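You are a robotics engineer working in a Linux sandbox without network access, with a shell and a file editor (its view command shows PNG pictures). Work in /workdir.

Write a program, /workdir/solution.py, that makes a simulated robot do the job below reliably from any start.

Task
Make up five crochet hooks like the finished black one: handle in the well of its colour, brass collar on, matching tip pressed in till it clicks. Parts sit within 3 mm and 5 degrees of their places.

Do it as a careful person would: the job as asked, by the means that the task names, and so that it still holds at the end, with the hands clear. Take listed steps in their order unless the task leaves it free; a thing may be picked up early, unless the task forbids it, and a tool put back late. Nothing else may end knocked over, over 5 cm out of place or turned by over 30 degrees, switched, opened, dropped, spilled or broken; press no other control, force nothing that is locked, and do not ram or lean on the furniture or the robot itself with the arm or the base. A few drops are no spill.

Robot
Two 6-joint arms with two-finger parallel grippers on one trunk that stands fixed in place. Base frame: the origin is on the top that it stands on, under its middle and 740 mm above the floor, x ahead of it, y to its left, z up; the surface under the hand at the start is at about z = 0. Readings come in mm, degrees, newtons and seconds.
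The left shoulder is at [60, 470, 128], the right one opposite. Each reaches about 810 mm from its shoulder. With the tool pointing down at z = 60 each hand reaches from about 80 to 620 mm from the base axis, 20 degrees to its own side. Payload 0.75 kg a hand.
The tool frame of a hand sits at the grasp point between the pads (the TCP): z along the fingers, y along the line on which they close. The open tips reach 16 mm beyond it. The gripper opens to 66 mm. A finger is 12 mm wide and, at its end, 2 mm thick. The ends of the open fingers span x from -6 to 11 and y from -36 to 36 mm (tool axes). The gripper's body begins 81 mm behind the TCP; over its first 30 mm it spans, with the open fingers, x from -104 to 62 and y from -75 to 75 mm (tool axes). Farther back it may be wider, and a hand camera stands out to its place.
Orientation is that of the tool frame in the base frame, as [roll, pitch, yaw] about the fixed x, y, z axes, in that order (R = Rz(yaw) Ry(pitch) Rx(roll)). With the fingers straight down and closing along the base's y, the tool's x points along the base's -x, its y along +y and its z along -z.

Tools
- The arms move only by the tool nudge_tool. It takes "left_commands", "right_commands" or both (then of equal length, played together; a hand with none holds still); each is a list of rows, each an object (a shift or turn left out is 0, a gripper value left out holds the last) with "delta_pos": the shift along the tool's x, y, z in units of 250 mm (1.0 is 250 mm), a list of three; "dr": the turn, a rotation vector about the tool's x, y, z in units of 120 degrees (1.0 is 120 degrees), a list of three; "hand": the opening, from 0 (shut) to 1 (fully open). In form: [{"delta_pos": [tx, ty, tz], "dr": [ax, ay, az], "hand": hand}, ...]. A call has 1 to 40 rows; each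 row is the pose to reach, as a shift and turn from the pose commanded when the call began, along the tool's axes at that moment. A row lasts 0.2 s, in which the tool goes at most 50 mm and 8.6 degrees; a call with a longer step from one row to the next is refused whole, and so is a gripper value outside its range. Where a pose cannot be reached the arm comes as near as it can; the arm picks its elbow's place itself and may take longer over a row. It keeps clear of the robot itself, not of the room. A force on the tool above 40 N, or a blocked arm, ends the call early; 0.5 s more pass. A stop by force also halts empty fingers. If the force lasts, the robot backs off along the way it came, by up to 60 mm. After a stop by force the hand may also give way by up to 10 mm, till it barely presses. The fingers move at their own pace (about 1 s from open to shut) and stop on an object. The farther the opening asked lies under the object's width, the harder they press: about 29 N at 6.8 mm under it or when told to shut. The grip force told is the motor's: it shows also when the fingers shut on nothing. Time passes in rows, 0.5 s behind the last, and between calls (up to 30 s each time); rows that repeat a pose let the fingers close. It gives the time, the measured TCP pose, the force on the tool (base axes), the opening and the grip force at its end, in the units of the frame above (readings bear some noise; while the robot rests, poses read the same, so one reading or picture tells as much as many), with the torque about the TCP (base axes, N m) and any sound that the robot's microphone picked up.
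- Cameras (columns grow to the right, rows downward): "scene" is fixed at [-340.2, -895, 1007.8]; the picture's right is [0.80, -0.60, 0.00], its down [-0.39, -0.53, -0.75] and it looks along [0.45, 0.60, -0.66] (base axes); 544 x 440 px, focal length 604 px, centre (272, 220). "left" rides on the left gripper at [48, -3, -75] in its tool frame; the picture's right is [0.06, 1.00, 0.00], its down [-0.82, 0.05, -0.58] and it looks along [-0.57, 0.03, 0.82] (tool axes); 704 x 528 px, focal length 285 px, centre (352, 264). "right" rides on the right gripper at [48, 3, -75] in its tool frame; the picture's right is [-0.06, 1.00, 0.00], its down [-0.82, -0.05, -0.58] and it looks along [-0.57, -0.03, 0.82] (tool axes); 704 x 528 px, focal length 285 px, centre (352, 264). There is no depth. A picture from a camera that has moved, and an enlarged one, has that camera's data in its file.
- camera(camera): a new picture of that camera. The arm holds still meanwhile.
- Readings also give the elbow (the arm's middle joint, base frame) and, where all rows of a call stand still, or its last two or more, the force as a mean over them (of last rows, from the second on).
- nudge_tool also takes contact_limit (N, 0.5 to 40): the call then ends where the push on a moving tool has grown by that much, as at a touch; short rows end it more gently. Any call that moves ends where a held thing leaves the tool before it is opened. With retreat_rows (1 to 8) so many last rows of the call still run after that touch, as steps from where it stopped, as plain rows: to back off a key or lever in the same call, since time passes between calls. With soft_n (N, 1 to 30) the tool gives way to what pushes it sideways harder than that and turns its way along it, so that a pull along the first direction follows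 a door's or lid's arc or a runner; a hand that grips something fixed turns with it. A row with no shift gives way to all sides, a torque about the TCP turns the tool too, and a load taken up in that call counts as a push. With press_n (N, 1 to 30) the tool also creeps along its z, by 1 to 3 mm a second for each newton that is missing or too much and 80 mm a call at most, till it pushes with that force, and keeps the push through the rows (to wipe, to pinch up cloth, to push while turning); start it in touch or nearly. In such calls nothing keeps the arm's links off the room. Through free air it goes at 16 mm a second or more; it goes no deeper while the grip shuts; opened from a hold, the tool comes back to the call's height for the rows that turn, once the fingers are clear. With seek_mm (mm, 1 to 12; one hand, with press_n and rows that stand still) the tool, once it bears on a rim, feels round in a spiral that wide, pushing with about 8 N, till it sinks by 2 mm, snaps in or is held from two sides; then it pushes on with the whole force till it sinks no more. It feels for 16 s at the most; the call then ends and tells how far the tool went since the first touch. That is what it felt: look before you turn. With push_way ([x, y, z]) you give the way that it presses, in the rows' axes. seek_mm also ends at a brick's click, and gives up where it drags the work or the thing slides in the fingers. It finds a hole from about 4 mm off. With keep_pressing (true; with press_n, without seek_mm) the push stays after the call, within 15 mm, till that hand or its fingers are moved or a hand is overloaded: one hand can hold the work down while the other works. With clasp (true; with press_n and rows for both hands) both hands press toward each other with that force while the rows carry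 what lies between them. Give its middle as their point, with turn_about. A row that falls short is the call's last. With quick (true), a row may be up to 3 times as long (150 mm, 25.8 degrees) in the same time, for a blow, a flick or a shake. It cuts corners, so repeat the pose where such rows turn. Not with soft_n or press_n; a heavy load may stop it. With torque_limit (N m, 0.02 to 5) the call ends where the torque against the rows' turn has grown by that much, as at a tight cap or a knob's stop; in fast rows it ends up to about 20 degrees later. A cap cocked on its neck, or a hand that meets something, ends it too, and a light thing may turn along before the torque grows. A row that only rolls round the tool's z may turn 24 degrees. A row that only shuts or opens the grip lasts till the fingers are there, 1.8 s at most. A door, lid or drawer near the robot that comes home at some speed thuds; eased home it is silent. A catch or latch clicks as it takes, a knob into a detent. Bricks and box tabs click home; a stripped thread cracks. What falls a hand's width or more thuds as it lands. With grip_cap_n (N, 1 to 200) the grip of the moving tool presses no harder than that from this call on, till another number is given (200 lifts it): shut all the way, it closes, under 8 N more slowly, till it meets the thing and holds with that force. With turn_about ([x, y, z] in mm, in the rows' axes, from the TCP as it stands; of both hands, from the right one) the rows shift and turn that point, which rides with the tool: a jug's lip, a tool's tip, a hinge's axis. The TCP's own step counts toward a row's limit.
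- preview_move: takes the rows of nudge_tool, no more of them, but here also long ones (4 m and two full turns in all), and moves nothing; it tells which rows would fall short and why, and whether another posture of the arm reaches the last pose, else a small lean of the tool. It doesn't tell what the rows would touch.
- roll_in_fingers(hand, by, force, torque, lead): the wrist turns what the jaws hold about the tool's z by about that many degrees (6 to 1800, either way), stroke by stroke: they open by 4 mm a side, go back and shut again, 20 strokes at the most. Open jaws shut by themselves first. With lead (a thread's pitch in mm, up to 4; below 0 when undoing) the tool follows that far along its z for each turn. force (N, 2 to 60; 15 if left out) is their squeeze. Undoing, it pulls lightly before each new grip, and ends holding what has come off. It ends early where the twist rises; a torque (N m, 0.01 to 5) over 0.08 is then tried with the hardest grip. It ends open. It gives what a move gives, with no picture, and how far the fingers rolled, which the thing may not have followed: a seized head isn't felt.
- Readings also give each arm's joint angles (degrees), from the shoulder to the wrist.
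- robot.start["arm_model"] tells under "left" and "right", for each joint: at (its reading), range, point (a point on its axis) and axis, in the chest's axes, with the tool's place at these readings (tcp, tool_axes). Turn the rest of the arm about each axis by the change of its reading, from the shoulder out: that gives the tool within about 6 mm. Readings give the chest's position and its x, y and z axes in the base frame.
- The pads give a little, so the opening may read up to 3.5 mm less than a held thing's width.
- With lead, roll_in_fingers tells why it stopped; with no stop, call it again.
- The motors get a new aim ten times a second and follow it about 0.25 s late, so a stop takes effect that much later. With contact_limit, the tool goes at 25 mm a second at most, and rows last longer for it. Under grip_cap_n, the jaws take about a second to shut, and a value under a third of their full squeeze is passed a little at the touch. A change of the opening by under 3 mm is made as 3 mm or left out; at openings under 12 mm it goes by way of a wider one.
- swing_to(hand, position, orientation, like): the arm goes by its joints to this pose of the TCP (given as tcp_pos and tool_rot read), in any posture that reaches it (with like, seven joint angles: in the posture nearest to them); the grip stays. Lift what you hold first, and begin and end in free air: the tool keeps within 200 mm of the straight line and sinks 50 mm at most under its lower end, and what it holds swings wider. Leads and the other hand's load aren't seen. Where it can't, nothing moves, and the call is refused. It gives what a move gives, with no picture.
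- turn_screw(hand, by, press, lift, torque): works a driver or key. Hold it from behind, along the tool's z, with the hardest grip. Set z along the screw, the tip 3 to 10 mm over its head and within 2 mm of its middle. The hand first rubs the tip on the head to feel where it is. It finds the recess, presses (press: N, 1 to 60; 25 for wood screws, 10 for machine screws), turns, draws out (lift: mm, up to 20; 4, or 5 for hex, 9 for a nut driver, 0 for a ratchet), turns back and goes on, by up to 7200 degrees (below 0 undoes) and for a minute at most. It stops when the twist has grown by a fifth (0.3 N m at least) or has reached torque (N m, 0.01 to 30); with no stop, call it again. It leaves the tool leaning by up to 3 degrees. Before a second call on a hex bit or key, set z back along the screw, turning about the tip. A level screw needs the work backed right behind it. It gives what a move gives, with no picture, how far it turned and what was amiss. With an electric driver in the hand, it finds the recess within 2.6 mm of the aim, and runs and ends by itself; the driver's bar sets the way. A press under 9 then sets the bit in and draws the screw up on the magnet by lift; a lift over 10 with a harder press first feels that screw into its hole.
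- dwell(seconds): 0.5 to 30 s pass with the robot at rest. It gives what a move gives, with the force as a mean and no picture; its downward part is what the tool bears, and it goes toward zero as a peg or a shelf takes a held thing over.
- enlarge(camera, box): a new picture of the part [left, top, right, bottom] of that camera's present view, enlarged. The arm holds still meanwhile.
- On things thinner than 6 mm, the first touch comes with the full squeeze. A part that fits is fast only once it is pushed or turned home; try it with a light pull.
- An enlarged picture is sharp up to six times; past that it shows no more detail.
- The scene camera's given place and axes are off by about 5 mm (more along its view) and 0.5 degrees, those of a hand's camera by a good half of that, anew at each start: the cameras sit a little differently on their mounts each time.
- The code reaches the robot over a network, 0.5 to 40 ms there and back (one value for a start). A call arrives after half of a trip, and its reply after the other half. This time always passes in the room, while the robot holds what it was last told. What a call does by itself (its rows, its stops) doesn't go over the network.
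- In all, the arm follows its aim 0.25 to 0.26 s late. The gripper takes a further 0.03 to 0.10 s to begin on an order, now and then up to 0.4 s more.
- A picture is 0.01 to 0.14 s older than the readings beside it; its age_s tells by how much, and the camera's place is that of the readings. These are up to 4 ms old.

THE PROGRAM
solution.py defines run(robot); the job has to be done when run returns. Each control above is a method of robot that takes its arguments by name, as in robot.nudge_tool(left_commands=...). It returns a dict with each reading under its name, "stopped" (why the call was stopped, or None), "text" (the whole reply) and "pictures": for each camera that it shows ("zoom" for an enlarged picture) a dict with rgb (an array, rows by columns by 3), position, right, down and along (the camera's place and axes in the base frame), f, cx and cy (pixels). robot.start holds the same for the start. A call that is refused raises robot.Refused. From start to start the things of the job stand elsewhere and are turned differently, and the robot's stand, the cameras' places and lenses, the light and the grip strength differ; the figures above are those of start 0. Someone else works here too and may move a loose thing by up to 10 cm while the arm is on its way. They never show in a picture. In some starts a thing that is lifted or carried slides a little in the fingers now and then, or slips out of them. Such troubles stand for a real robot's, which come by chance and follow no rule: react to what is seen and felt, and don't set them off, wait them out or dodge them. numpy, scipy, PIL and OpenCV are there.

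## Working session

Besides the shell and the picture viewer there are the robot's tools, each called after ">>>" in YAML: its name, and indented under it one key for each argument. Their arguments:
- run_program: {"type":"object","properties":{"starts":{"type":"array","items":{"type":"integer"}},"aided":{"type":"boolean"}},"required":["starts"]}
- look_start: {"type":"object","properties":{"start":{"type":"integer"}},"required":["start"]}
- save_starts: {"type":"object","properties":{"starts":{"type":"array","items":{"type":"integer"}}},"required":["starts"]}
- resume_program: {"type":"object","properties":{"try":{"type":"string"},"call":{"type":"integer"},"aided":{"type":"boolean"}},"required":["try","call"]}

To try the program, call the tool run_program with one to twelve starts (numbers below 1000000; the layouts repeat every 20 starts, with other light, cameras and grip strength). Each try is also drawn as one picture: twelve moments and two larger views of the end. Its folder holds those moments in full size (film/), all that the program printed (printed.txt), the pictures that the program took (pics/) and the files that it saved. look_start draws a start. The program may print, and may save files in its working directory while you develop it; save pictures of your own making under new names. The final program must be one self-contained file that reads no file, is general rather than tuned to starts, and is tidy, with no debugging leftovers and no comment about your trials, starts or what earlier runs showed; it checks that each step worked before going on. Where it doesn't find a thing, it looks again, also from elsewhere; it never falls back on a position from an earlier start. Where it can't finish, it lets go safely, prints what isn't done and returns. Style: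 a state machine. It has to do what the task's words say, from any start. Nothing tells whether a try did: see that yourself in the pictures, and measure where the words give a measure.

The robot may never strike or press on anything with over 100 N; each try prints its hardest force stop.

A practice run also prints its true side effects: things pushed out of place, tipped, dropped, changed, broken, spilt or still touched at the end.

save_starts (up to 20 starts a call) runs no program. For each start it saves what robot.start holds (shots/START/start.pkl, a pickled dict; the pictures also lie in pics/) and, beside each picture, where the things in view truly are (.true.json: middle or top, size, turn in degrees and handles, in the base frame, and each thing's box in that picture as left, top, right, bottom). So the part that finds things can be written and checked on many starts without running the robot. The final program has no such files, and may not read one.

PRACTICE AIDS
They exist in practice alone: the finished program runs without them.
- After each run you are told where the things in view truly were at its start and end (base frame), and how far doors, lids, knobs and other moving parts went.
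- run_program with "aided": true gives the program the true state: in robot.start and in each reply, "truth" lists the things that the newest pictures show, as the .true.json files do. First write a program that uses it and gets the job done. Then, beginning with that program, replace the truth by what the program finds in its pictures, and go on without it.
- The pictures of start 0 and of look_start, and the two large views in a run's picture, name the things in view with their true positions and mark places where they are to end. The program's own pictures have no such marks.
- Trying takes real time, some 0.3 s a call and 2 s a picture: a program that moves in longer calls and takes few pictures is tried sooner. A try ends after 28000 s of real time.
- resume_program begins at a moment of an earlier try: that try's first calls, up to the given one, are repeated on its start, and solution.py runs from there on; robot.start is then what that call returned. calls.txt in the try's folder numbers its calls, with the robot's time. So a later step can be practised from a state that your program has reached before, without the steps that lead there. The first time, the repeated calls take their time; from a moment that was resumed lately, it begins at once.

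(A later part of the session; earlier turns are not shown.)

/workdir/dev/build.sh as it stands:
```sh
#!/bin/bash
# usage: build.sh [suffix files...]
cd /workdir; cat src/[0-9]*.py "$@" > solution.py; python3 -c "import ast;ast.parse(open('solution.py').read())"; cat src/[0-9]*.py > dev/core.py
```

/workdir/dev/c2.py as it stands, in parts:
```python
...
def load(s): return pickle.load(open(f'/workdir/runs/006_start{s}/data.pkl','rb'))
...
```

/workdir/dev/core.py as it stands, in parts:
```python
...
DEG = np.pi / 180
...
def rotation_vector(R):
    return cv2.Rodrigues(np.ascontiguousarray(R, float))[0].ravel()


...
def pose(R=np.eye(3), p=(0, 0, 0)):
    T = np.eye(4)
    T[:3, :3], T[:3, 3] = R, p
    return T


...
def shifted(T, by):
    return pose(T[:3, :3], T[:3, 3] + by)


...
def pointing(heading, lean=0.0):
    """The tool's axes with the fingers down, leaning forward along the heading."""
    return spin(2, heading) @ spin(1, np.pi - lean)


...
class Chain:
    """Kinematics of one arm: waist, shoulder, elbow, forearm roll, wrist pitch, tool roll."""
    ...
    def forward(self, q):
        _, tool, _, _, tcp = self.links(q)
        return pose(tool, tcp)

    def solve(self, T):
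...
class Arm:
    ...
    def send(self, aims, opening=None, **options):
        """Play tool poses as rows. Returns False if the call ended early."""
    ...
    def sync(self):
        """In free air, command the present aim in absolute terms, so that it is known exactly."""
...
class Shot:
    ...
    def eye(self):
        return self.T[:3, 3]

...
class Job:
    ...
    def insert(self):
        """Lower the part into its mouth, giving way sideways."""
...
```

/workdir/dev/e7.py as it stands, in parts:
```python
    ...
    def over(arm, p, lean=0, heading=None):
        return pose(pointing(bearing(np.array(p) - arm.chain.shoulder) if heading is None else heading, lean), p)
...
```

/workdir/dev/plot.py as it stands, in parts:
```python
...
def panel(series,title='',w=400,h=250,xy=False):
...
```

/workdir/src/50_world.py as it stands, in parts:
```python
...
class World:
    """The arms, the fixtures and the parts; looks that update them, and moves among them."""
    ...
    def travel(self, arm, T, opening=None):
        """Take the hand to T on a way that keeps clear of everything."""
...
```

```bash
cd /workdir; for s in 0 1 3; do echo == $s; grep -n "TROUBLE" runs/013_start$s/log.txt; n=$(grep -n "does not go in" runs/013_start$s/log.txt | head -1 | cut -d: -f1); sed -n "$((n-32)),$((n))p" runs/013_start$s/log.txt | grep -v " fix " | cut -c1-190; done
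```

```text
== 0
625:   TROUBLE the brass collar is not where it was
692:   TROUBLE the brass collar does not go in
    mv r t 489.7 n 5 at [ 267.98 -374.51   38.49] lag [ 0.32 -0.14 -0.18 -0.16  0.4   0.49] F [0.4 1.2 7.6] w 34.8 0.1   
    mv r t 491.2 n 5 at [ 268.35 -375.99   37.78] lag [ 0.17  0.59 -0.1  -0.3   0.21  0.31] F [4.7 2.1 2.9] w 34.8 0.0   
   STATE take ('right', 'brass collar')
    mv r t 492.9 n 4 at [ 268.21 -376.48   37.86] lag [-0.2   0.53 -0.07  0.21  0.29 -0.56] F [ 3.4  0.2 -0.1] w 15.8 28.7   
    mv r t 495.3 n 9 at [ 266.05 -376.21   67.12] lag [ 0.1   0.93  0.95 -0.1  -0.16  0.27] F [ 1.3  0.  -9.9] w 15.8 28.9   
   fit v076.jpg brass collar share 1.0 28 bias 0.0 [ 0.22 -0.15  0.5 ] [-0.28  0.21  0.06]
   held brass collar [ 2.96 -0.15 11.07] [-0.21  0.   -0.98]
   STATE carry ('right', 'brass collar')
   travel right 627.94 [25.98 17.12]
    mv r t 501.8 n 26 at [143.6   32.84 171.63] lag [-0.08  0.24  0.6   0.23 -0.   -0.06] F [ -1.9 -18.8  -7.1] w 15.8 29.0   
   fit v077.jpg brass collar share 0.96 28 bias -0.06 [-0.04  0.01  0.17] [-0.16  0.12  0.03]
   held brass collar [ 2.92 -0.13 11.24] [-0.21 -0.   -0.98]
   fit v077.jpg red handle share 0.92 53 bias 0.03 [ 0.04 -0.31 -0.06] [0.64 0.07 0.  ]
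    mv r t 504.5 n 9 at [143.37  31.72 145.  ] lag [-0.1   0.03  0.28  0.35 -0.11 -0.34] F [0.8 4.2 6. ] w 15.8 29.0   
   fit v078.jpg brass collar share 0.93 28 bias -0.02 [ 0.1  -0.   -0.22] [ 0.06  0.1  -0.01]
   held brass collar [ 3.02 -0.14 11.02] [-0.21 -0.   -0.98]
   fit v078.jpg red handle share 0.97 33 bias -0.09 [ 0.04 -0.23 -0.26] [ 0.58  0.04 -0.  ]
    mv r t 506.3 n 5 at [144.62  31.6  136.01] lag [-0.12  0.34  0.1   0.23  0.11 -0.04] F [1.3 4.5 5.8] w 15.8 29.3   
    mv r t 508.0 n 5 at [144.03  31.77 136.11] lag [ 0.02  2.64 -0.31  0.03  0.6   0.28] F [ 1.8 13.3  0.2] w 15.8 28.9   
   STATE insert ('right', 'brass collar')
   left 15.01 [-0.36  0.05]
    mv r t 509.5 n 5 at [145.29  31.76 133.41] lag [ 0.13  2.67 -0.17 -0.11  0.35  0.04] F [ 2.2 20.   1.7] w 15.8 28.9   
   left 12.29 [0.87 0.13]
    mv r t 511.1 n 5 at [144.25  33.49 131.68] lag [-0.01  0.15 -0.13 -0.04 -0.16 -0.36] F [ 2.  12.4 14.4] w 15.8 29.2   
   left 10.56 [-0.17  2.06]
    mv r t 512.6 n 5 at [144.15  32.79 131.5 ] lag [ 0.01  0.04 -0.27  0.12 -0.3  -0.32] F [ 1.5 10.5 13.3] w 15.8 29.2   
   left 10.38 [-0.25  1.31]
    mv r t 514.2 n 5 at [145.14  33.6  131.79] lag [ 0.19 -0.06 -0.54  0.05  0.3  -0.12] F [ 0.7 12.  15.6] w 15.8 29.2   
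   left 10.67 [0.75 2.23]
   TROUBLE the brass collar does not go in
== 1
419:   TROUBLE the purple handle does not go in
   fit v037.jpg purple handle share 1.0 56 bias -0.01 [ 0.07 -0.05 -0.15] [-0.12 -0.15  0.  ]
    mv l t 304.0 n 5 at [235.01 182.35  95.56] lag [-0.08  0.   -0.   -0.02  0.08 -0.2 ] F [-1.8 -1.   5.6] w 35.5 0.0   
    mv l t 305.5 n 5 at [233.37 183.63  93.97] lag [ 0.1  -0.02  0.09 -0.25 -0.4   0.22] F [-0.4 -1.1  3.7] w 35.5 0.0   
    mv l t 307.0 n 5 at [234.23 181.95  94.89] lag [ 0.14 -0.03  0.74 -0.64 -0.07  0.71] F [-4.3  6.6 -0.3] w 35.5 0.1   
   STATE take ('left', 'purple handle')
    mv l t 308.7 n 4 at [235.36 181.31  95.67] lag [ 0.01  0.07  0.62  0.17  0.04 -0.15] F [-2.1  7.7  1.3] w 16.5 32.9   
    mv l t 311.0 n 9 at [236.1  183.54 124.22] lag [ 0.03  1.52  0.92  0.24 -0.18 -0.46] F [ 2.9 -1.5 -8.4] w 16.5 33.2   
   fit v038.jpg purple handle share 1.0 48 bias -0.01 [0.05 0.03 0.48] [-0.06 -0.57  0.03]
   held purple handle [ 4.79  0.03 11.2 ] [-0.5  -0.   -0.87]
   STATE carry ('left', 'purple handle')
   travel left 436.81 [14.84 21.92]
    mv l t 315.6 n 19 at [373.61 -85.22 165.35] lag [-0.06  0.27  1.05  0.   -0.1  -0.29] F [-11.8  21.8  -6.6] w 16.5 32.7   
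   fit v039.jpg purple handle share 0.94 49 bias -0.01 [ 0.15 -0.03 -0.09] [-0.02 -0.02  0.01]
   held purple handle [ 4.94  0.01 11.1 ] [-0.49 -0.   -0.87]
    mv l t 317.9 n 8 at [373.64 -85.94 142.76] lag [-0.03  3.18 -0.38  0.1   0.87  0.04] F [ 12.7 -24.6   3.1] w 16.5 32.8   
   fit v040.jpg purple handle share 0.96 49 bias 0.03 [ 0.01 -0.   -0.02] [ 0.   -0.02 -0.  ]
   held purple handle [ 4.95  0.01 11.09] [-0.49 -0.   -0.87]
    mv l t 319.6 n 5 at [373.38 -86.49 134.52] lag [ 0.12  2.83  0.62  0.13 -0.1  -0.18] F [ 12.9 -23.3   2.5] w 16.5 32.9   
    mv l t 321.2 n 5 at [372.79 -86.84 127.59] lag [-0.08  0.27  0.34 -0.    0.36 -0.19] F [-6.9 12.4  1. ] w 16.5 33.1   
    mv l t 322.7 n 5 at [375.43 -88.91 134.79] lag [-0.09  3.33  0.09  0.07  0.59 -0.29] F [ 0.8 -0.8 -7.3] w 16.5 33.2   
    mv l t 324.2 n 5 at [373.72 -87.19 134.22] lag [-0.1   2.75  0.51  0.48 -0.11 -0.39] F [ 11.6 -23.6   2.7] w 16.5 33.3   
    mv l t 325.7 n 5 at [372.98 -86.83 127.65] lag [-0.07  0.38  0.59  0.25 -0.17 -0.38] F [-9.1 17.9 -3.4] w 16.5 33.1   
   STATE insert ('left', 'purple handle')
   left 25.86 [-0.89  1.39]
    mv l t 327.2 n 5 at [373.14 -88.52 127.96] lag [ 0.08  3.15 -0.52 -0.1   0.84 -0.15] F [ 11.  -21.9   1.4] w 16.5 32.9   
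   left 26.18 [-0.29 -1.14]
    mv l t 328.7 n 5 at [372.88 -88.09 127.89] lag [-0.08  2.51  0.5  -0.22 -0.1   0.01] F [ 11.1 -21.3   2.2] w 16.5 33.2   
   left 26.12 [ 0.01 -1.31]
   TROUBLE the purple handle does not go in
== 3
186:   TROUBLE the red handle does not go in
   fit v013.jpg red handle share 1.0 57 bias -0.02 [-0.26  2.85 -0.4 ] [-0.1  -0.12 -0.  ]
    mv l t 98.2 n 5 at [372.1  218.44  93.66] lag [-0.18  0.01  0.08  0.07  0.24 -0.32] F [ 1.6 -2.1  5.3] w 35.0 0.0   
    mv l t 99.7 n 5 at [373.26 218.37  94.58] lag [-0.1   0.04  0.66 -0.29 -0.06 -0.13] F [-7.8  8.3 -1.4] w 35.0 0.0   
   STATE take ('left', 'red handle')
    mv l t 101.4 n 4 at [374.14 218.68  94.61] lag [-0.02  0.2   0.44 -0.35  0.18  0.26] F [-6.4  8.2  0.1] w 16.5 33.3   
    mv l t 103.8 n 9 at [373.95 219.83 123.82] lag [ 0.02  1.93  0.8  -0.11  0.   -0.17] F [ 0.6  0.5 -8.6] w 16.5 33.2   
   fit v014.jpg red handle share 1.0 41 bias -0.0 [ 0.76  0.1  -0.01] [-0.11  0.13  0.08]
   held red handle [ 4.36  0.1  10.54] [-0.59  0.01 -0.81]
   STATE carry ('left', 'red handle')
   travel left 643.84 [14.77 39.16]
    mv l t 110.5 n 27 at [ 356.86 -137.6   164.72] lag [ 0.13  0.55  0.52  0.13  0.41 -0.12] F [-13.7  24.5  -7.3] w 16.5 33.5   
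   fit v015.jpg red handle share 1.0 41 bias -0.02 [ 0.18 -0.02 -0.08] [-0.02 -0.05  0.02]
   held red handle [ 4.54  0.08 10.47] [-0.59  0.01 -0.81]
    mv l t 112.6 n 7 at [ 359.28 -136.65  143.61] lag [-0.09  3.2  -0.11  0.5   0.43 -0.37] F [ 14.  -28.8   4.6] w 16.5 32.9   
    mv l t 114.2 n 5 at [ 356.9  -137.27  137.91] lag [0.18 0.5  0.75 0.12 0.06 0.06] F [-13.1  25.1  -6.3] w 16.5 32.8   
   fit v016.jpg red handle share 0.98 41 bias -0.01 [-0.09  0.01  0.12] [ 0.    0.12 -0.  ]
   held red handle [ 4.45  0.09 10.59] [-0.59  0.01 -0.81]
    mv l t 115.9 n 5 at [ 357.39 -137.19  136.5 ] lag [-0.09  2.93  0.5   0.18 -0.09 -0.11] F [ 14.5 -27.7   3.5] w 16.5 32.3   
    mv l t 117.5 n 5 at [ 357.12 -137.62  129.49] lag [-0.07  0.49  0.14  0.05  0.2  -0.13] F [ 1.7 -3.   3.9] w 16.5 32.6   
   STATE insert ('left', 'red handle')
   left 28.6 [-0.35 -0.19]
    mv l t 119.1 n 5 at [ 358.3  -137.02  128.02] lag [-0.06  3.17 -0.18 -0.02  0.47 -0.08] F [ 12.8 -25.9   2.1] w 16.5 32.6   
   left 27.14 [1.55 0.54]
    mv l t 120.6 n 5 at [ 357.29 -137.42  126.93] lag [ 0.11  3.12 -0.15  0.46  0.48 -0.18] F [ 14.1 -26.8   2.6] w 16.5 33.2   
   left 26.04 [0.54 0.14]
    mv l t 122.2 n 5 at [ 356.91 -136.66  126.9 ] lag [-0.14  2.54  0.85  0.34 -0.23 -0.05] F [  8.3 -15.1  -1. ] w 16.5 32.5   
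   left 26.03 [0.33 0.45]
    mv l t 123.7 n 5 at [ 356.87 -136.98  126.66] lag [-0.08 -0.13  1.23  0.03 -0.39  0.21] F [-0.3  1.6  5.2] w 16.5 32.9   
   left 25.8 [ 0.1  -0.11]
   TROUBLE the red handle does not go in
```

```bash
cd /workdir; cat dev/plot.py; cat > dev/f1.py <<'E'
import pickle, numpy as np, glob
np.set_printoptions(suppress=True, precision=2, linewidth=200)
D=np.pi/180
M=[]
for f in sorted(glob.glob('runs/013*/moves.pkl')):
    for m in pickle.load(open(f,'rb')):
        m['run']=f[5:15]; M.append(m)
print(len(M))
# same-direction continuation
for j in range(6):
    rows=[]
    last={}
    for m in M:
        k=(m['run'],m['side']); p=last.get(k); last[k]=m
        if p is None or not m['ok'] or not m['learn'] or len(m['via'])>3: continue
        if np.abs(p['q1']-m['q0']).max()>0.1*D: continue
        dq=(m['q1']-m['q0'])[j]/D; dc=(m['c1']-m['c0'])[j]/D; want=(m['via'][-1]-m['q0'])[j]/D
        pdq=(p['q1']-p['q0'])[j]/D
        rows.append((want,dq,dc,pdq,p['way'][j],m['way'][j],(m['q0']-m['c0'])[j]/D,(m['q1']-m['c1'])[j]/D))
    r=np.array(rows)
    same=(r[:,4]==r[:,5])&(np.abs(r[:,0])>0.03)
    rev=(r[:,4]!=r[:,5]); hold=np.abs(r[:,0])<=0.03
    print('j',j+1,'n',len(r))
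    for name,s in (('same',same),('rev',rev),('hold',hold)):
        for lo,hi in ((0,.15),(.15,.4),(.4,1),(1,3),(3,100)):
            k=s&(np.abs(r[:,0])>=lo)&(np.abs(r[:,0])<hi)
            if k.sum()>3:
                e=(r[k,1]-r[k,0])*r[k,5]; e2=(r[k,1]-r[k,2])*r[k,5]
                print('  ',name,lo,hi,k.sum(),'over(mean,sd) %.2f %.2f'%(e.mean(),e.std()),' dq-dc %.2f %.2f'%(e2.mean(),e2.std()))
E
python3 dev/f1.py
```

```text
import numpy as np, cv2
def panel(series,title='',w=400,h=250,xy=False):
    im=np.full((h,w,3),255,'uint8'); cols=[(0,0,200),(0,140,0),(200,0,0),(0,140,200),(160,0,160),(100,100,100)]
    S=[np.array(s,float) if xy else np.c_[np.arange(len(s)),s] for s in series]
    A=np.vstack(S); lo=A.min(0); hi=A.max(0)+1e-9
    tr=lambda p:np.c_[10+(p[:,0]-lo[0])/(hi[0]-lo[0])*(w-20),h-10-(p[:,1]-lo[1])/(hi[1]-lo[1])*(h-35)].astype(np.int32)
    cv2.polylines(im,[tr(np.array([[lo[0],0],[hi[0],0]]))],False,(200,200,200))
    for s,c in zip(S,cols):
        cv2.polylines(im,[tr(s)],False,c,1,cv2.LINE_AA)
        for p in tr(s): cv2.circle(im,tuple(p),2,c,-1)
    cv2.putText(im,'%s y[%.2f,%.2f]'%(title,lo[1],hi[1]),(5,15),0,0.45,(0,0,0),1,cv2.LINE_AA); cv2.rectangle(im,(0,0),(w-1,h-1),(0,0,0))
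    return im
536
j 1 n 105
   same 0 0.15 9 over(mean,sd) 0.02 0.08  dq-dc 0.05 0.08
   same 0.15 0.4 6 over(mean,sd) 0.02 0.20  dq-dc 0.10 0.21
   same 3 100 16 over(mean,sd) 0.01 0.10  dq-dc -0.01 0.23
   rev 0 0.15 21 over(mean,sd) -0.02 0.07  dq-dc -0.23 0.08
   rev 0.15 0.4 6 over(mean,sd) 0.00 0.16  dq-dc -0.15 0.22
   rev 3 100 23 over(mean,sd) -0.05 0.15  dq-dc -0.37 0.19
   hold 0 0.15 21 over(mean,sd) 0.01 0.06  dq-dc 0.01 0.05
j 2 n 105
   same 0 0.15 14 over(mean,sd) 0.02 0.09  dq-dc 0.04 0.09
   same 0.15 0.4 5 over(mean,sd) 0.12 0.21  dq-dc 0.17 0.23
   same 0.4 1 4 over(mean,sd) 0.01 0.17  dq-dc 0.09 0.13
   same 1 3 9 over(mean,sd) -0.04 0.18  dq-dc -0.02 0.17
   same 3 100 11 over(mean,sd) -0.24 0.36  dq-dc 0.33 0.30
   rev 0 0.15 11 over(mean,sd) 0.04 0.16  dq-dc -1.92 0.51
   rev 0.15 0.4 10 over(mean,sd) 0.21 0.23  dq-dc -2.32 0.46
   rev 0.4 1 6 over(mean,sd) 0.16 0.16  dq-dc -2.19 0.19
   rev 3 100 28 over(mean,sd) 0.13 0.28  dq-dc -1.19 0.39
   hold 0 0.15 5 over(mean,sd) 0.05 0.03  dq-dc 0.05 0.03
j 3 n 105
   same 0 0.15 9 over(mean,sd) 0.14 0.13  dq-dc 0.18 0.12
   same 0.15 0.4 7 over(mean,sd) -0.06 0.05  dq-dc 0.02 0.05
   same 0.4 1 6 over(mean,sd) 0.23 0.36  dq-dc 0.36 0.43
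   same 1 3 6 over(mean,sd) 0.03 0.24  dq-dc -0.07 0.22
   same 3 100 28 over(mean,sd) 0.08 0.42  dq-dc 0.03 0.43
   rev 0 0.15 11 over(mean,sd) 0.12 0.29  dq-dc -0.64 0.31
   rev 0.15 0.4 11 over(mean,sd) 0.03 0.23  dq-dc -0.67 0.21
   rev 0.4 1 6 over(mean,sd) 0.08 0.24  dq-dc -0.37 0.42
   rev 3 100 17 over(mean,sd) -0.13 0.30  dq-dc -0.74 0.32
j 4 n 105
   same 0 0.15 11 over(mean,sd) 0.20 0.20  dq-dc 0.24 0.20
   same 0.15 0.4 10 over(mean,sd) -0.08 0.22  dq-dc -0.02 0.22
   same 0.4 1 5 over(mean,sd) -0.05 0.22  dq-dc -0.01 0.20
   same 3 100 6 over(mean,sd) -0.08 0.23  dq-dc -0.11 0.17
   rev 0 0.15 22 over(mean,sd) 0.19 0.15  dq-dc -0.04 0.19
   rev 0.15 0.4 21 over(mean,sd) 0.01 0.15  dq-dc -0.14 0.22
   rev 0.4 1 5 over(mean,sd) -0.21 0.06  dq-dc -0.36 0.10
   rev 1 3 4 over(mean,sd) 0.05 0.12  dq-dc -0.15 0.21
   rev 3 100 6 over(mean,sd) 0.05 0.25  dq-dc -0.18 0.19
   hold 0 0.15 13 over(mean,sd) 0.07 0.12  dq-dc 0.09 0.15
j 5 n 105
   same 0 0.15 5 over(mean,sd) 0.09 0.06  dq-dc 0.11 0.05
   same 0.15 0.4 10 over(mean,sd) 0.11 0.22  dq-dc 0.15 0.23
   same 0.4 1 10 over(mean,sd) 0.22 0.30  dq-dc 0.30 0.36
   same 3 100 22 over(mean,sd) 0.09 0.29  dq-dc 0.10 0.33
   rev 0 0.15 8 over(mean,sd) 0.08 0.19  dq-dc -0.45 0.14
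   rev 0.15 0.4 15 over(mean,sd) 0.11 0.21  dq-dc -0.35 0.20
   rev 0.4 1 5 over(mean,sd) -0.01 0.21  dq-dc -0.39 0.25
   rev 1 3 4 over(mean,sd) 0.14 0.14  dq-dc -0.27 0.27
   rev 3 100 17 over(mean,sd) 0.06 0.34  dq-dc -0.31 0.27
   hold 0 0.15 6 over(mean,sd) 0.12 0.14  dq-dc 0.12 0.13
j 6 n 105
   same 0 0.15 21 over(mean,sd) 0.09 0.28  dq-dc 0.14 0.29
   same 0.15 0.4 5 over(mean,sd) 0.08 0.13  dq-dc 0.21 0.21
   same 0.4 1 7 over(mean,sd) -0.29 0.27  dq-dc -0.18 0.22
   same 3 100 10 over(mean,sd) 0.09 0.22  dq-dc -0.01 0.25
   rev 0 0.15 9 over(mean,sd) 0.19 0.32  dq-dc -0.11 0.27
   rev 0.15 0.4 12 over(mean,sd) 0.13 0.29  dq-dc -0.13 0.25
   rev 0.4 1 9 over(mean,sd) -0.06 0.27  dq-dc -0.19 0.27
   rev 3 100 21 over(mean,sd) 0.09 0.18  dq-dc -0.24 0.26
   hold 0 0.15 5 over(mean,sd) 0.22 0.15  dq-dc 0.22 0.15
```

```bash
cd /workdir; cat dev/e6.py | head -60; echo ......; cat dev/e7.py | head -60; ls runs/00[89]* runs/01[01]* | grep -v "^v" | head -70
```

```text
def run(robot):
    w = World(robot); Lh, R = w.arms
    for arm in w.arms:
        arm.mount, sh = calibrate_mount(robot.start['pictures'][arm.side], arm.read_mount, arm.opening); L('mount', sh)
    def over(arm, p, lean=0, heading=None):
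        return pose(pointing(bearing(np.array(p) - arm.chain.shoulder) if heading is None else heading, lean), p)
    def find(arm, part, shot, fx):
        T0 = shifted(fx.place(), UP * {'handle': 6, 'collar': 19, 'tip': 8}[part.kind]); t = time.time()
        for T in w.hunt(shot, part, T0, (130, 130))[:8]:
            if any(norm(p.place()[:2, 3] - T[:2, 3]) < 15 for p in w.parts()): continue
            T, share, n = w.fit(shot, part, T, T, [4, 4, .3, .01, .01, .001])
            if share > .6:
                part.put(T, fx); L('found', part, part.local[:3, 3], time.time() - t); return
        L('NOT found', part)
    w.travel(Lh, over(Lh, [290, 150, 260])); shot = w.look(Lh)
    w.fix(Lh, shot, w.rack, (np.array([300, 150]), (150, 200)))
    for p in w.handles.values(): find(Lh, p, shot, w.rack)
    w.travel(Lh, over(Lh, [330, 460, 280]))
    w.travel(R, over(R, [290, -450, 260])); shot = w.look(R)
    w.fix(R, shot, w.tray, (np.array([300, -450]), (150, 200)))
    for p in [*w.tips.values(), *w.collars]: find(R, p, shot, w.tray)
    w.travel(R, over(R, [290, -130, 260])); shot = w.look(R)
    w.fix(R, shot, w.stand, (np.array([300, -130]), (150, 250)))
    Z = []
    def keep(tag, arm, shot, P, k=4):
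        z = w.zoom(arm, shot, P, k); Z.append((tag, z.rgb.astype('uint8'), z.T, z.focal, z.centre, w.stand.place(), w.tray.place(), w.rack.place())); return z
    # the black hook from the side
    c = w.sample[0].place()[:3, 3] * [1, 1, 0]; h = bearing(c - R.chain.shoulder)
    for dh in (0, 0.6):
        w.travel(R, over(R, c - 60 * spin(2, h + dh)[:, 0] + [0, 0, 190], 15 * DEG, h + dh)); shot = w.look(R)
        for z in (45, 105, 155): keep('black', R, shot, c + z * UP, 3)
    def pick(arm, part, height, heading, lean, opening):
        def goal(up):
            T = part.place(); Rr = pointing(heading, lean)
            return pose(Rr, carry(T, height * UP) + up * UP - Rr @ [2.9, 0, 11])
        def refit(shot):
            T = part.place(); T = pose(part.holder.place()[:3, :3], [*T[:2, 3], {'handle': 6, 'collar': 19, 'tip': 8}[part.kind]])
            T, share, n = w.fit(shot, part, T, T, [3, 3, .3, .02, .02, .001]); part.put(T, part.holder)
        top = part.length - height
        w.travel(arm, goal(top + 50), opening); shot = w.look(arm); refit(shot); keep(str(part) + ' above', arm, shot, carry(part.place(), part.length / 2 * UP))
        for up in (top + 15, 8, 2):
            arm.slide(goal(up)); L('err', arm.place()[:3, 3] - goal(up)[:3, 3]); shot = w.look(arm); refit(shot); L('err', arm.place()[:3, 3] - goal(up)[:3, 3])
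        arm.slide(goal(0)); L('err', arm.place()[:3, 3] - goal(0)[:3, 3]); before = inverse(arm.place()) @ part.place()
        arm.grip(0, 4); part.put(part.place(), arm); arm.held = part; at = arm.place()
        arm.slide(shifted(at, 35 * UP))
        for k in range(2):
            shot = w.look(arm); frame = arm.place() @ pose(p=[2.9, 0, 11])
            T, share, n = w.fit(shot, part, part.place(), frame, [3, 1, 3, .05, .15, .05]); part.put(T, arm)
            L('held', part, 'before', carry(before, height * UP), before[:3, 2], 'now', carry(part.local, height * UP), part.local[:3, 2])
            z = keep(str(part) + ' held', arm, shot, carry(T, (height * .6) * UP), 3)
            T, share, n = w.fit(z, part, part.place(), frame, [3, 1, 3, .05, .15, .05], (12, 8, 5, 4, 4)); part.put(T, arm)
            L('held zoom', carry(part.local, height * UP), part.local[:3, 2])
            if k == 0:
                up = arm.place(); arm.slide(shifted(up, 90 * UP), 30); arm.slide(up, 30)
        for up in (20, 15, 8, 0.5): arm.slide(shifted(at, up * UP))
        arm.grip(opening); arm.held = None; part.put(part.place(), w.support(part.place()[:3, 3])[0])
        arm.slide(goal(top + 30)); refit(w.look(arm))
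    try:
        hd = bearing(w.tray.place()[:3, 3] - R.chain.shoulder)
......

def run(robot):
    w = World(robot); Lh, R = w.arms
    for arm in w.arms:
        arm.mount, sh = calibrate_mount(robot.start['pictures'][arm.side], arm.read_mount, arm.opening); L('mount', sh)
    def over(arm, p, lean=0, heading=None):
        return pose(pointing(bearing(np.array(p) - arm.chain.shoulder) if heading is None else heading, lean), p)
    def find(arm, part, shot, fx):
        T0 = shifted(fx.place(), UP * {'handle': 6, 'collar': 19, 'tip': 8}[part.kind]); t = time.time()
        for T in w.hunt(shot, part, T0, (130, 130))[:8]:
            if any(norm(p.place()[:2, 3] - T[:2, 3]) < 15 for p in w.parts()): continue
            T, share, n = w.fit(shot, part, T, T, [4, 4, .3, .01, .01, .001])
            if share > .6:
                part.put(T, fx); L('found', part, part.local[:3, 3], time.time() - t); return
        L('NOT found', part)
    w.travel(Lh, over(Lh, [290, 150, 260])); shot = w.look(Lh)
    w.fix(Lh, shot, w.rack, (np.array([300, 150]), (150, 200)))
    for p in w.handles.values(): find(Lh, p, shot, w.rack)
    w.travel(Lh, over(Lh, [330, 460, 280]))
    w.travel(R, over(R, [290, -450, 260])); shot = w.look(R)
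    w.fix(R, shot, w.tray, (np.array([300, -450]), (150, 200)))
    for p in [*w.tips.values(), *w.collars]: find(R, p, shot, w.tray)
    w.travel(R, over(R, [290, -130, 260])); shot = w.look(R)
    w.fix(R, shot, w.stand, (np.array([300, -130]), (150, 250)))
    Z = []
    def keep(tag, arm, shot, P, k=4):
        z = w.zoom(arm, shot, P, k); Z.append((tag, z.rgb.astype('uint8'), z.T, z.focal, z.centre, w.stand.place(), w.tray.place(), w.rack.place())); return z
    c = w.sample[0].place()[:3, 3] * [1, 1, 0]
    def side(arm, P, tag, dist=120, dh=0, k=3):
        h = bearing(P - arm.chain.shoulder) + dh
        for lean in (52, 45, 38, 30, 22, 15):
            Rr = pointing(h, lean * DEG); T = pose(Rr, P - dist * pointing(h, (lean + 38) * DEG)[:, 2] - Rr @ arm.mount[:3, 3])
            if arm.chain.slack(arm.posture(T)) > 0: break
        L('side', tag, lean)
        w.travel(arm, T); shot = w.snap(arm); keep(tag, arm, shot, P, k)
    side(R, c + 110 * UP, 'black', 170, 0, 4); side(R, c + 150 * UP, 'black', 170, 0.5, 4)
    def pick(arm, part, height, heading, lean, opening):
        def goal(up):
            T = part.place(); Rr = pointing(heading, lean)
            return pose(Rr, carry(T, height * UP) + up * UP - Rr @ [2.9, 0, 11])
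        def refit(shot):
            T = part.place(); T = pose(part.holder.place()[:3, :3], [*T[:2, 3], {'handle': 6, 'collar': 19, 'tip': 8}[part.kind]])
            T, share, n = w.fit(shot, part, T, T, [3, 3, .3, .02, .02, .001]); part.put(T, part.holder)
        top = part.length - height
        w.travel(arm, goal(top + 50), opening); shot = w.look(arm); refit(shot); keep(str(part) + ' above', arm, shot, carry(part.place(), part.length / 2 * UP))
        for up in (top + 15, 8, 2):
            arm.slide(goal(up)); L('err', arm.place()[:3, 3] - goal(up)[:3, 3]); shot = w.look(arm); refit(shot); L('err', arm.place()[:3, 3] - goal(up)[:3, 3])
        arm.slide(goal(0)); L('err', arm.place()[:3, 3] - goal(0)[:3, 3]); before = inverse(arm.place()) @ part.place()
        arm.grip(0, 4); part.put(part.place(), arm); arm.held = part; at = arm.place()
        arm.slide(shifted(at, 35 * UP))
        up = arm.place(); other = w.arms[arm is Lh]
        w.travel(arm, over(arm, [270, 0, 235], 12 * DEG))
        side(other, carry(part.place(), {'handle': 20, 'collar': 6, 'tip': 20}[part.kind] * UP), str(part), 170, 0, 4)
        if part.kind == 'handle': side(other, carry(part.place(), 85 * UP), str(part), 170, 0, 4)
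        w.travel(other, over(other, [330, other.chain.shoulder[1], 280]))
        w.travel(arm, shifted(up, 40 * UP)); w.look(arm); arm.slide(up); w.look(arm)
        for up in (20, 15, 8, 0.5): arm.slide(shifted(at, up * UP))
        arm.grip(opening); arm.held = None; part.put(part.place(), w.support(part.place()[:3, 3])[0])
        arm.slide(goal(top + 30)); refit(w.look(arm))
    try:
runs/008_start1:
calls.txt
film
film.png
log.txt
pics
printed.txt
solution.py
zoom.pkl

runs/008_start2:
calls.txt
film
film.png
log.txt
pics
printed.txt
solution.py
zoom.pkl

runs/009_start1:
calls.txt
film
film.png
log.txt
pics
printed.txt
solution.py

runs/010_start1:
calls.txt
film
film.png
log.txt
pics
printed.txt
solution.py
zoom.pkl

runs/011_start1:
calls.txt
film
film.png
log.txt
pics
printed.txt
solution.py
zoom.pkl
```

```bash
cd /workdir; for f in dev/e3.py dev/e4.py dev/e5.py; do echo "#### $f"; head -40 $f; done | cut -c1-200
```

```text
#### dev/e3.py
def show(r,side):
    print('   |',[l for l in r['text'].split('\n') if not l.startswith(('chest','left_','right_','truth'))], r[side+'_joint angles'])
def run(robot):
    L=Arm(robot,'left'); R=Arm(robot,'right')
    R.go([420,-560,300],down(0)); show(R.last,'right')
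    L.go([290,7,250],down(-17)); show(L.last,'left')
    for i in range(3):
        L.last=robot.dwell(seconds=1); print('dwell',L.pos(),L.last['left_wrist_force'])
    for i in range(3):
        L.go([290,7,250],down(-17),hold=3); show(L.last,'left')
    L.go([290,7,250],down(-107)); show(L.last,'left')
    L.p=L.pos(); L.R=L.rot()
    L.go([300,400,300],down(0)); show(L.last,'left')
    R.go([300,-200,220],down(45)); show(R.last,'right')
    for i in range(3):
        R.last=robot.dwell(seconds=1); print('dwell',R.pos(),R.last['right_wrist_force'])
    for i in range(3):
        R.go([300,-200,220],down(45),hold=3); show(R.last,'right')
    for ax in range(3):
        for k in [1,2,3,4,5,4,3,2,1,0]:
            p=np.array([300.,-200,220]); p[ax]+=k*1.0
            R.go(p,hold=1)
    print(robot.preview_move(right_commands=[{'delta_pos':[0,0,-2]}]))
    print(dir(robot))
#### dev/e4.py
def snap(robot,A,tag,D):
    r=robot.camera(camera=A.side)
    D.append(dict(tag=tag,side=A.side,cmd=pose(A.R,A.p),rep={k:v for k,v in r.items() if k not in('pictures','text')},pic=r['pictures'][A.side]))
def run(robot):
    import json
    L=Arm(robot,'left'); R=Arm(robot,'right'); D=[]
    T=robot.start['truth']
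    st=[t for t in T if t['name']=='hook stand'][0]
    H=np.mean([t['centre'] for t in T if t['name']=='hook handle'],0)
    C=np.mean([t['centre'] for t in T if t['name'] in('hook tip','brass collar')],0)
    S=np.array(st['centre'])
    L.go(L.p*[1,1,0]+[0,0,250])
    for yaw,tilt,z in [(0,0,240),(-45,0,230),(-90,0,230),(-90,-20,220),(-90,-40,200),(-45,-30,200),(0,-25,200),(-45,20,240)]:
        Rr=down(yaw,tilt); a=np.radians(-tilt+12)
        p=H*[1,1,0]+[0,0,z]-np.array([np.cos(np.radians(yaw)),np.sin(np.radians(yaw)),0])*((z+60)*np.tan(a)-48)
        L.go(p,Rr); snap(robot,L,'H',D)
    L.go([350,400,260],down(0))
    for yaw,tilt,z in [(0,0,240),(45,0,200),(90,0,220),(-40,0,200),(0,15,200)]:
        Rr=down(yaw,tilt); a=np.radians(-tilt+8)
        p=C*[1,1,0]+[0,0,z]-np.array([np.cos(np.radians(yaw)),np.sin(np.radians(yaw)),0])*((z+60)*np.tan(a)-48)
        R.go(p,Rr); snap(robot,R,'C',D)
    R.go(R.p*[1,1,0]+[0,0,240])
    y0=(st['yaw']+90+30)%180-30
    for yaw,tilt,z in [(y0-45,0,230),(y0+45,0,230),(y0,-20,230),(y0,15,230),(y0,0,220)]:
        Rr=down(yaw,tilt); a=np.radians(-tilt+8)
        p=S*[1,1,0]+[0,0,z]-np.array([np.cos(np.radians(yaw)),np.sin(np.radians(yaw)),0])*((z+40)*np.tan(a)-48)
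        R.go(p,Rr); snap(robot,R,'S',D)
    ch=Chain(robot.start,'right')
    q0=ch.ik(pose(R.R,R.p),np.radians(np.array(R.last['right_joint angles'])[ch.live]))
    for j in range(6):
        amp=[1.6,1.6,1.6,2.5,2.5,3][j]
        for k in [1,0.3,-0.3,-1,-0.3,0.3]:
            q=q0.copy(); q[j]+=np.radians(amp*k)
            Tq=ch.fk(q); R.go(Tq[:3,3],Tq[:3,:3]); snap(robot,R,'S%d'%j,D)
    for h in [0.3,0,1]:
        R.go(R.p,hand=h,hold=0); snap(robot,R,'Sg',D)
    pickle.dump(dict(D=D,start=robot.start),open('data.pkl','wb'))
#### dev/e5.py
def run(robot):
    import io,contextlib
    R=Arm(robot,'right'); L=Arm(robot,'left'); ch=Chain(robot.start,'right'); D=[]
    def mv(q,n=1,hold=0,tag=''):
        T=ch.fk(q); d=R.R.T@(T[:3,3]-R.p); rv=Rot.from_matrix(R.R.T@T[:3,:3]).as_rotvec(degrees=True)
        rows=[{'delta_pos':list(d*i/n/250),'dr':list(rv*i/n/120)} for i in list(range(1,n+1))+[n]*hold]
        R.last=robot.nudge_tool(right_commands=rows); R.p=T[:3,3]; R.R=T[:3,:3]
        D.append((tag,q.copy(),pose(R.rot(),R.pos()),R.last['right_joint angles'],R.last['right_wrist_force'],R.last['time']))
    with contextlib.redirect_stdout(io.StringIO()):
        L.go(L.p*[1,1,0]+[0,0,250]); L.go([350,400,260],down(0))
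        for site in ([300,-180,230],[330,-40,220]):
            R.go(site,down(60)); q0=ch.ik(pose(R.R,R.p),np.radians(np.array(R.last['right_joint angles'])[ch.live]))
            for k in range(8): mv(q0,tag='still')
            amp=np.radians([0.1,0.25,0.12,0.12,0.12,0.12])
            for k in list(range(0,10))+list(range(10,-10,-1))+list(range(-10,1)): mv(q0+amp*k,n=1,tag='ramp')
            for rep in range(3):
                for z in [25,12,6,3,0,-3]:
                    mv(ch.ik(pose(down(60),np.array(site)+[0,0,z]),q0),n=3,hold=1,tag='z%d'%z)
    pickle.dump(dict(D=D,start={k:v for k,v in robot.start.items() if k!='pictures'}),open('data.pkl','wb'))
```

```bash
cd /workdir; cat > dev/f2.py <<'E'
import pickle, numpy as np, sys, cv2
sys.path.insert(0,'dev')
from core import *
from plot import panel
np.set_printoptions(suppress=True, precision=2, linewidth=200)
ims=[]
for f in ('runs/007_start4/data.pkl','runs/007_start10/data.pkl'):
    d=pickle.load(open(f,'rb')); ch=Chain(d['start'],'right')
    D=d['D']
    R=[x for x in D if x[0]=='ramp']
    for site in (0,1):
        r=R[site*41:(site+1)*41]
        c=np.array([x[1] for x in r])/DEG; q=np.array([ch.solve(x[2]) for x in r])/DEG
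        ja=np.array([x[3] for x in r])[:,[0,1,3,4,5,6]]
        c0=c[0]
        if site==0 and '4' in f: print(c[0],q[0],ja[0])
        ims.append(np.hstack([panel([np.c_[c[:,j]-c0[j],q[:,j]-c0[j]],np.c_[c[:,j]-c0[j],c[:,j]-c0[j]]],'j%d'%(j+1),300,230,True) for j in range(6)]))
cv2.imwrite('/tmp/a.png',np.vstack(ims))
E
python3 dev/f2.py
```

```text
[50.4   3.27 85.67 -0.01 91.12 -9.64] [50.58 14.55 74.35 -0.34 91.35 -9.23] [50.6  3.3 85.6 -0.3 91.4 -9.3]
```

View /tmp/a.png

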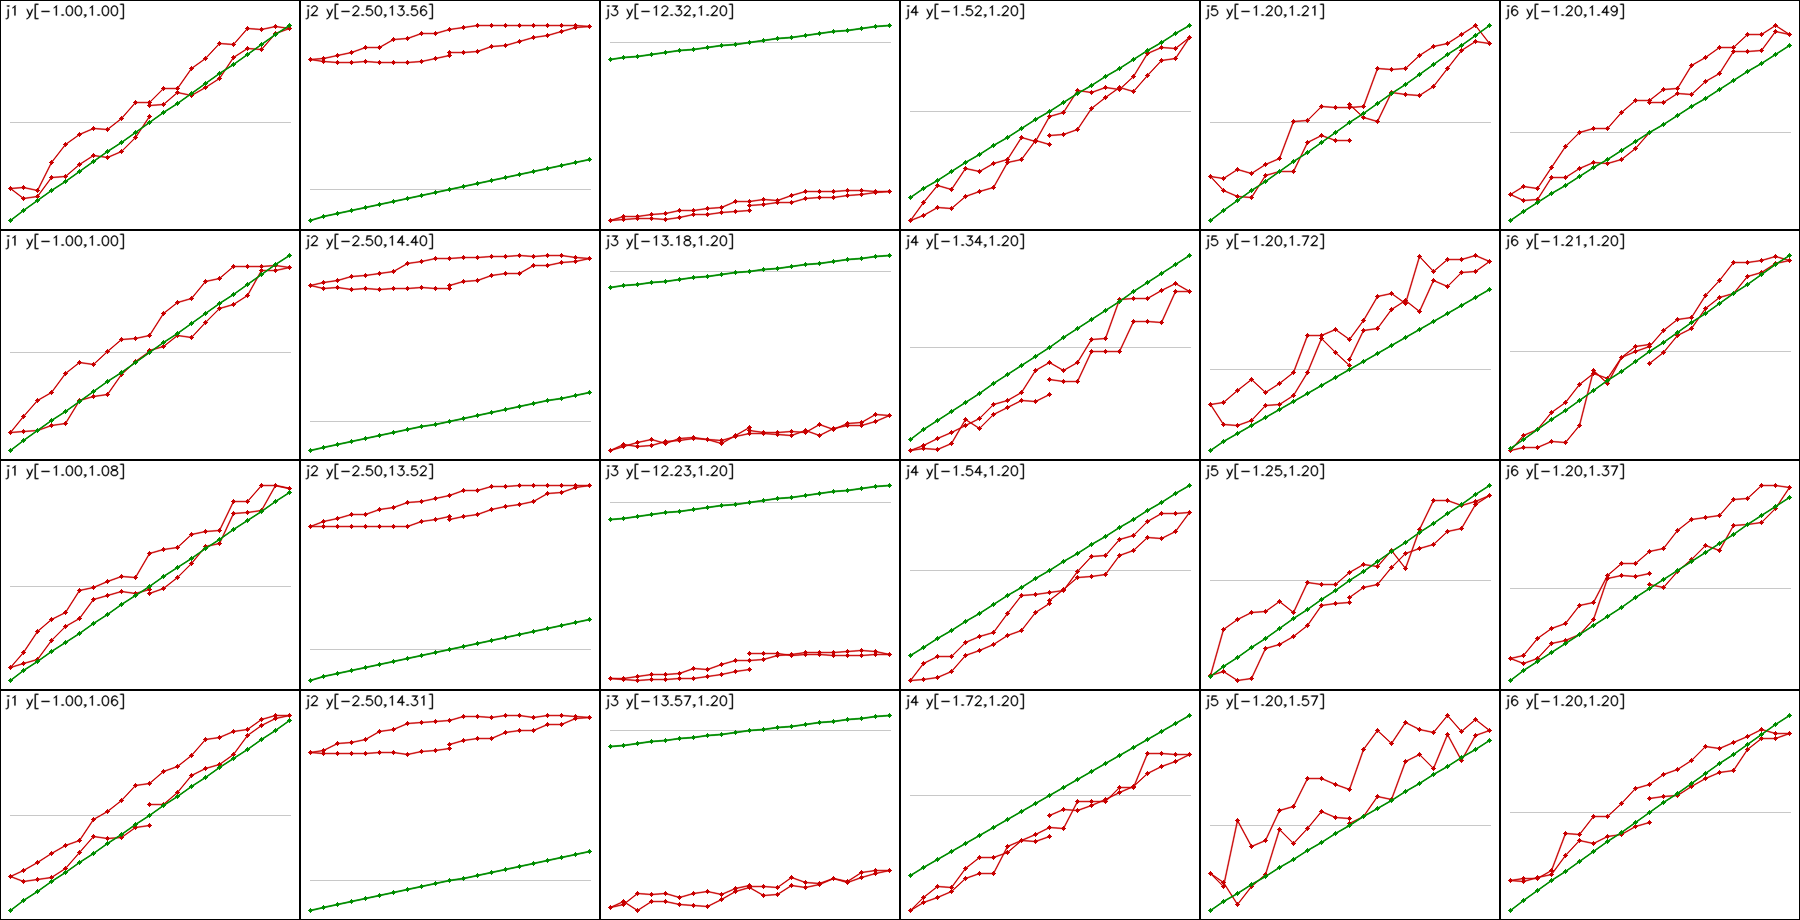

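```bash
cd /workdir; cat > dev/f2.py <<'E'
import pickle, numpy as np, sys, cv2
sys.path.insert(0,'dev')
from core import *
from plot import panel
np.set_printoptions(suppress=True, precision=2, linewidth=200)
ims=[]
for f in ('runs/007_start4/data.pkl','runs/007_start10/data.pkl'):
    d=pickle.load(open(f,'rb')); ch=Chain(d['start'],'right')
    D=d['D']
    R=[x for x in D if x[0]=='ramp']
    for site in (0,1):
        r=R[site*41:(site+1)*41]
        c=np.array([x[1] for x in r])/DEG; q=np.array([ch.solve(x[2]) for x in r])/DEG
        ja=np.array([x[3] for x in r])[:,[0,1,3,4,5,6]]
        c0=c[0]
        print((q-ja).mean(0),(q-ja).std(0))
        F=np.array([ch.forward(x*DEG) for x in ja+(q-ja).mean(0)]); T=np.array([x[2] for x in r])
        print(' pos sd',(F[:,:3,3]-T[:,:3,3]).std(0),'rot sd',np.array([rotation_vector(a[:3,:3]@b[:3,:3].T) for a,b in zip(F,T)]).std(0)/DEG)
        ims.append(np.hstack([panel([np.c_[c[:,j]-c0[j],ja[:,j]-c0[j]],np.c_[c[:,j]-c0[j],c[:,j]-c0[j]]],'j%d'%(j+1),300,230,True) for j in range(6)]))
    for x in D[:8]: print(x[2][:3,3],x[3])
cv2.imwrite('/tmp/a.png',np.vstack(ims))
E
python3 dev/f2.py
```

```text
[ -0.01  11.21 -11.19   0.01  -0.06   0.05] [0.04 0.04 0.04 0.03 0.04 0.04]
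 pos sd [0.27 0.23 0.25] rot sd [0.05 0.04 0.04]
[ -0.    11.21 -11.2   -0.    -0.07   0.05] [0.04 0.07 0.13 0.04 0.08 0.04]
 pos sd [0.32 0.22 0.32] rot sd [0.05 0.04 0.05]
[ 299.1 -181.4  229.6] [50.5, 3.2, 0.0, 85.8, -0.3, 91.4, -9.3]
[ 299.2 -181.3  229.7] [50.5, 3.2, 0.0, 85.8, -0.3, 91.4, -9.3]
[ 299.1 -181.1  229.6] [50.5, 3.2, 0.0, 85.8, -0.3, 91.4, -9.3]
[ 299.2 -181.   229.7] [50.5, 3.3, 0.0, 85.7, -0.3, 91.4, -9.3]
[ 299.2 -180.9  229.8] [50.5, 3.3, 0.0, 85.7, -0.3, 91.4, -9.3]
[ 299.3 -180.8  229.8] [50.6, 3.3, 0.0, 85.7, -0.3, 91.4, -9.3]
[ 299.3 -180.7  229.9] [50.6, 3.3, 0.0, 85.7, -0.3, 91.4, -9.3]
[ 299.4 -180.6  229.9] [50.6, 3.3, 0.0, 85.6, -0.3, 91.4, -9.3]
[ -0.01  11.19 -11.2    0.01  -0.05   0.03] [0.04 0.04 0.05 0.04 0.05 0.05]
 pos sd [0.22 0.22 0.28] rot sd [0.05 0.05 0.05]
[ -0.    11.16 -11.13   0.    -0.07   0.05] [0.03 0.06 0.11 0.04 0.08 0.04]
 pos sd [0.21 0.2  0.35] rot sd [0.05 0.05 0.05]
[ 299.1 -184.5  229.1] [50.3, 2.7, 0.0, 86.6, -0.4, 91.0, -9.7]
[ 299.2 -184.4  229.2] [50.3, 2.7, 0.0, 86.6, -0.4, 91.0, -9.7]
[ 299.2 -184.3  229.2] [50.3, 2.7, 0.0, 86.6, -0.4, 91.0, -9.7]
[ 299.4 -183.9  229. ] [50.3, 2.7, 0.0, 86.5, -0.4, 91.0, -9.7]
[ 299.5 -183.9  229. ] [50.3, 2.7, 0.0, 86.5, -0.4, 91.0, -9.7]
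[ 299.5 -183.8  229. ] [50.3, 2.7, 0.0, 86.5, -0.4, 91.0, -9.7]
[ 299.6 -183.7  229.1] [50.3, 2.7, 0.0, 86.5, -0.4, 91.0, -9.7]
[ 299.6 -183.6  229.1] [50.3, 2.7, 0.0, 86.5, -0.4, 91.0, -9.7]
```

View /tmp/a.png

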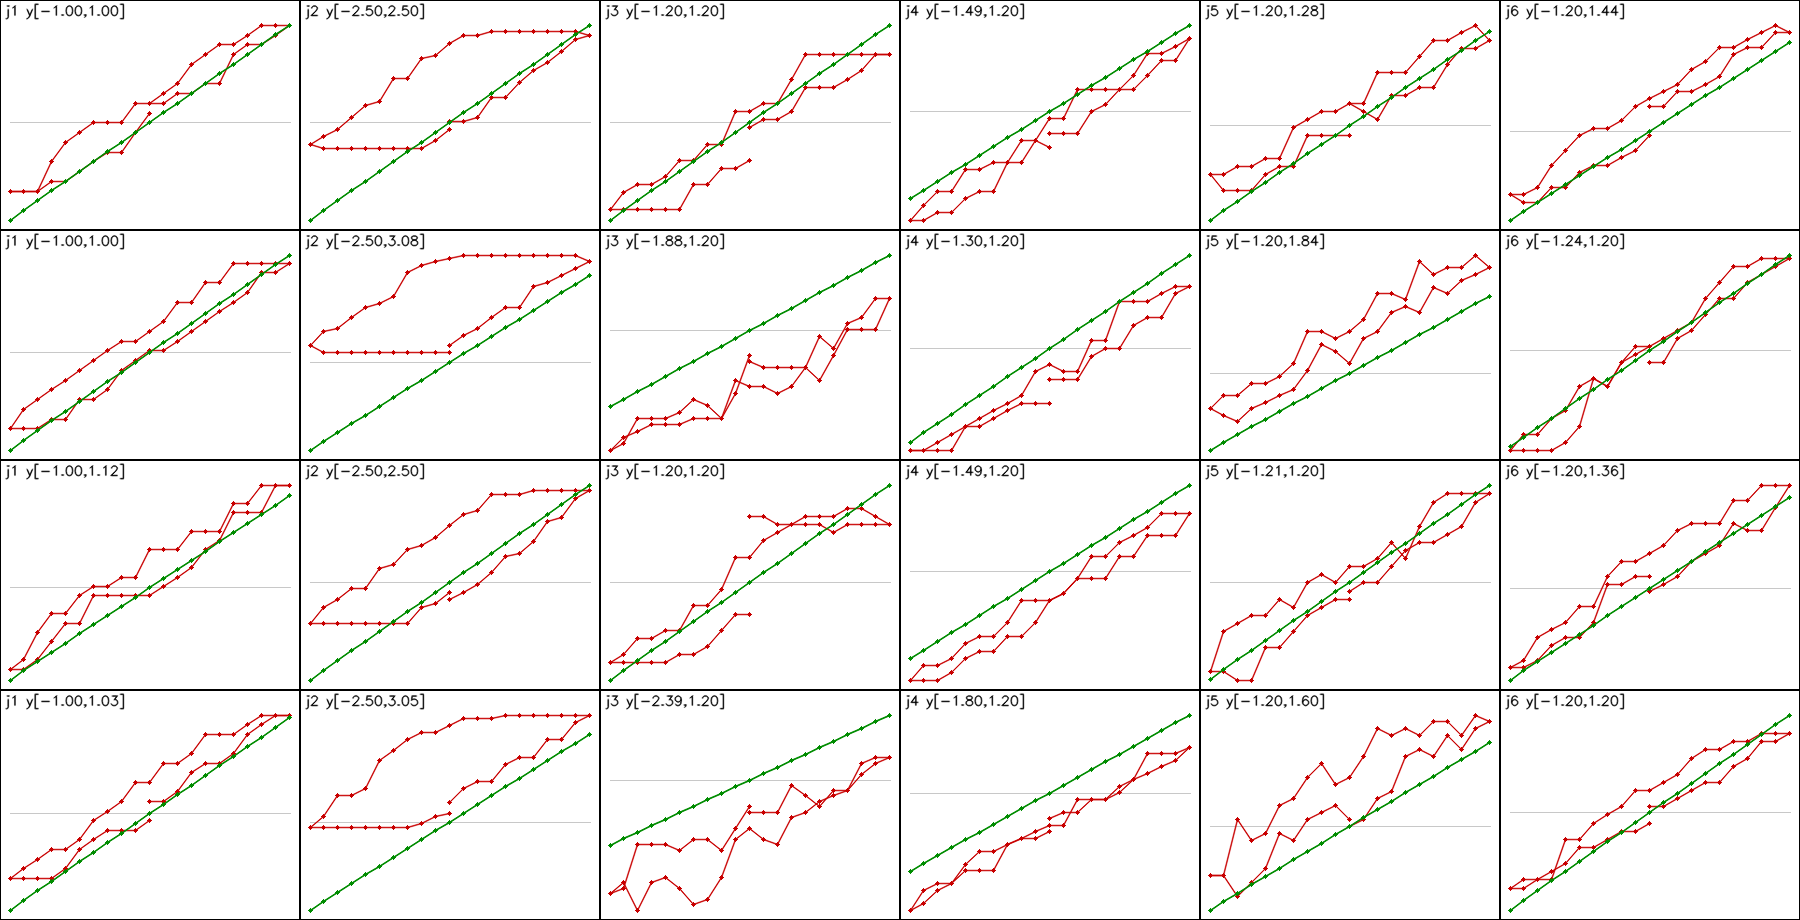

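```bash
cd /workdir; sed -n 1,6p runs/013_start3/calls.txt | cut -c1-400; cat > dev/e8.py <<'E'

import pickle
def run(robot):
    w = World(robot); Lh, R = w.arms; D = []
    R.sync(); Lh.sync()
    w.travel(R, pose(pointing(0.3), [330, -330, 280]))
    R.synced = False; R.sync()
    def go(T, tag, n=1):
        R.send([T] * n)
        D.append((tag, T.copy(), R.chain.solve(T), R.q.copy(), R.reply['right_joint angles'], R.reply['right_tcp_pos'], R.reply['right_tool_rot'], R.reply['time']))
    for j, step in ((5, .04), (4, .04), (0, .025), (2, .04)):
        q0 = R.chain.solve(R.aim); q0[j] += 1.5 * DEG; go(R.chain.forward(q0), 'pre', 3)
        for k in range(36):
            q = q0.copy(); q[j] += k * step * DEG; go(R.chain.forward(q), 'j%d' % (j + 1), 2)
    for ax in (0, 2):
        T0 = shifted(R.aim, -np.eye(3)[ax] * 30); go(T0, 'pre', 3)
        for k in range(40): go(shifted(T0, -np.eye(3)[ax] * k * 0.15), 'xyz'[ax], 2)
    pickle.dump(D, open('data.pkl', 'wb'))
E
dev/build.sh dev/e8.py
```

```text
1 0.8 s swing_to
2 1.6 s swing_to
3 4.3 s nudge_tool
4 8.5 s nudge_tool
5 8.5 s camera
6 17.3 s nudge_tool
```

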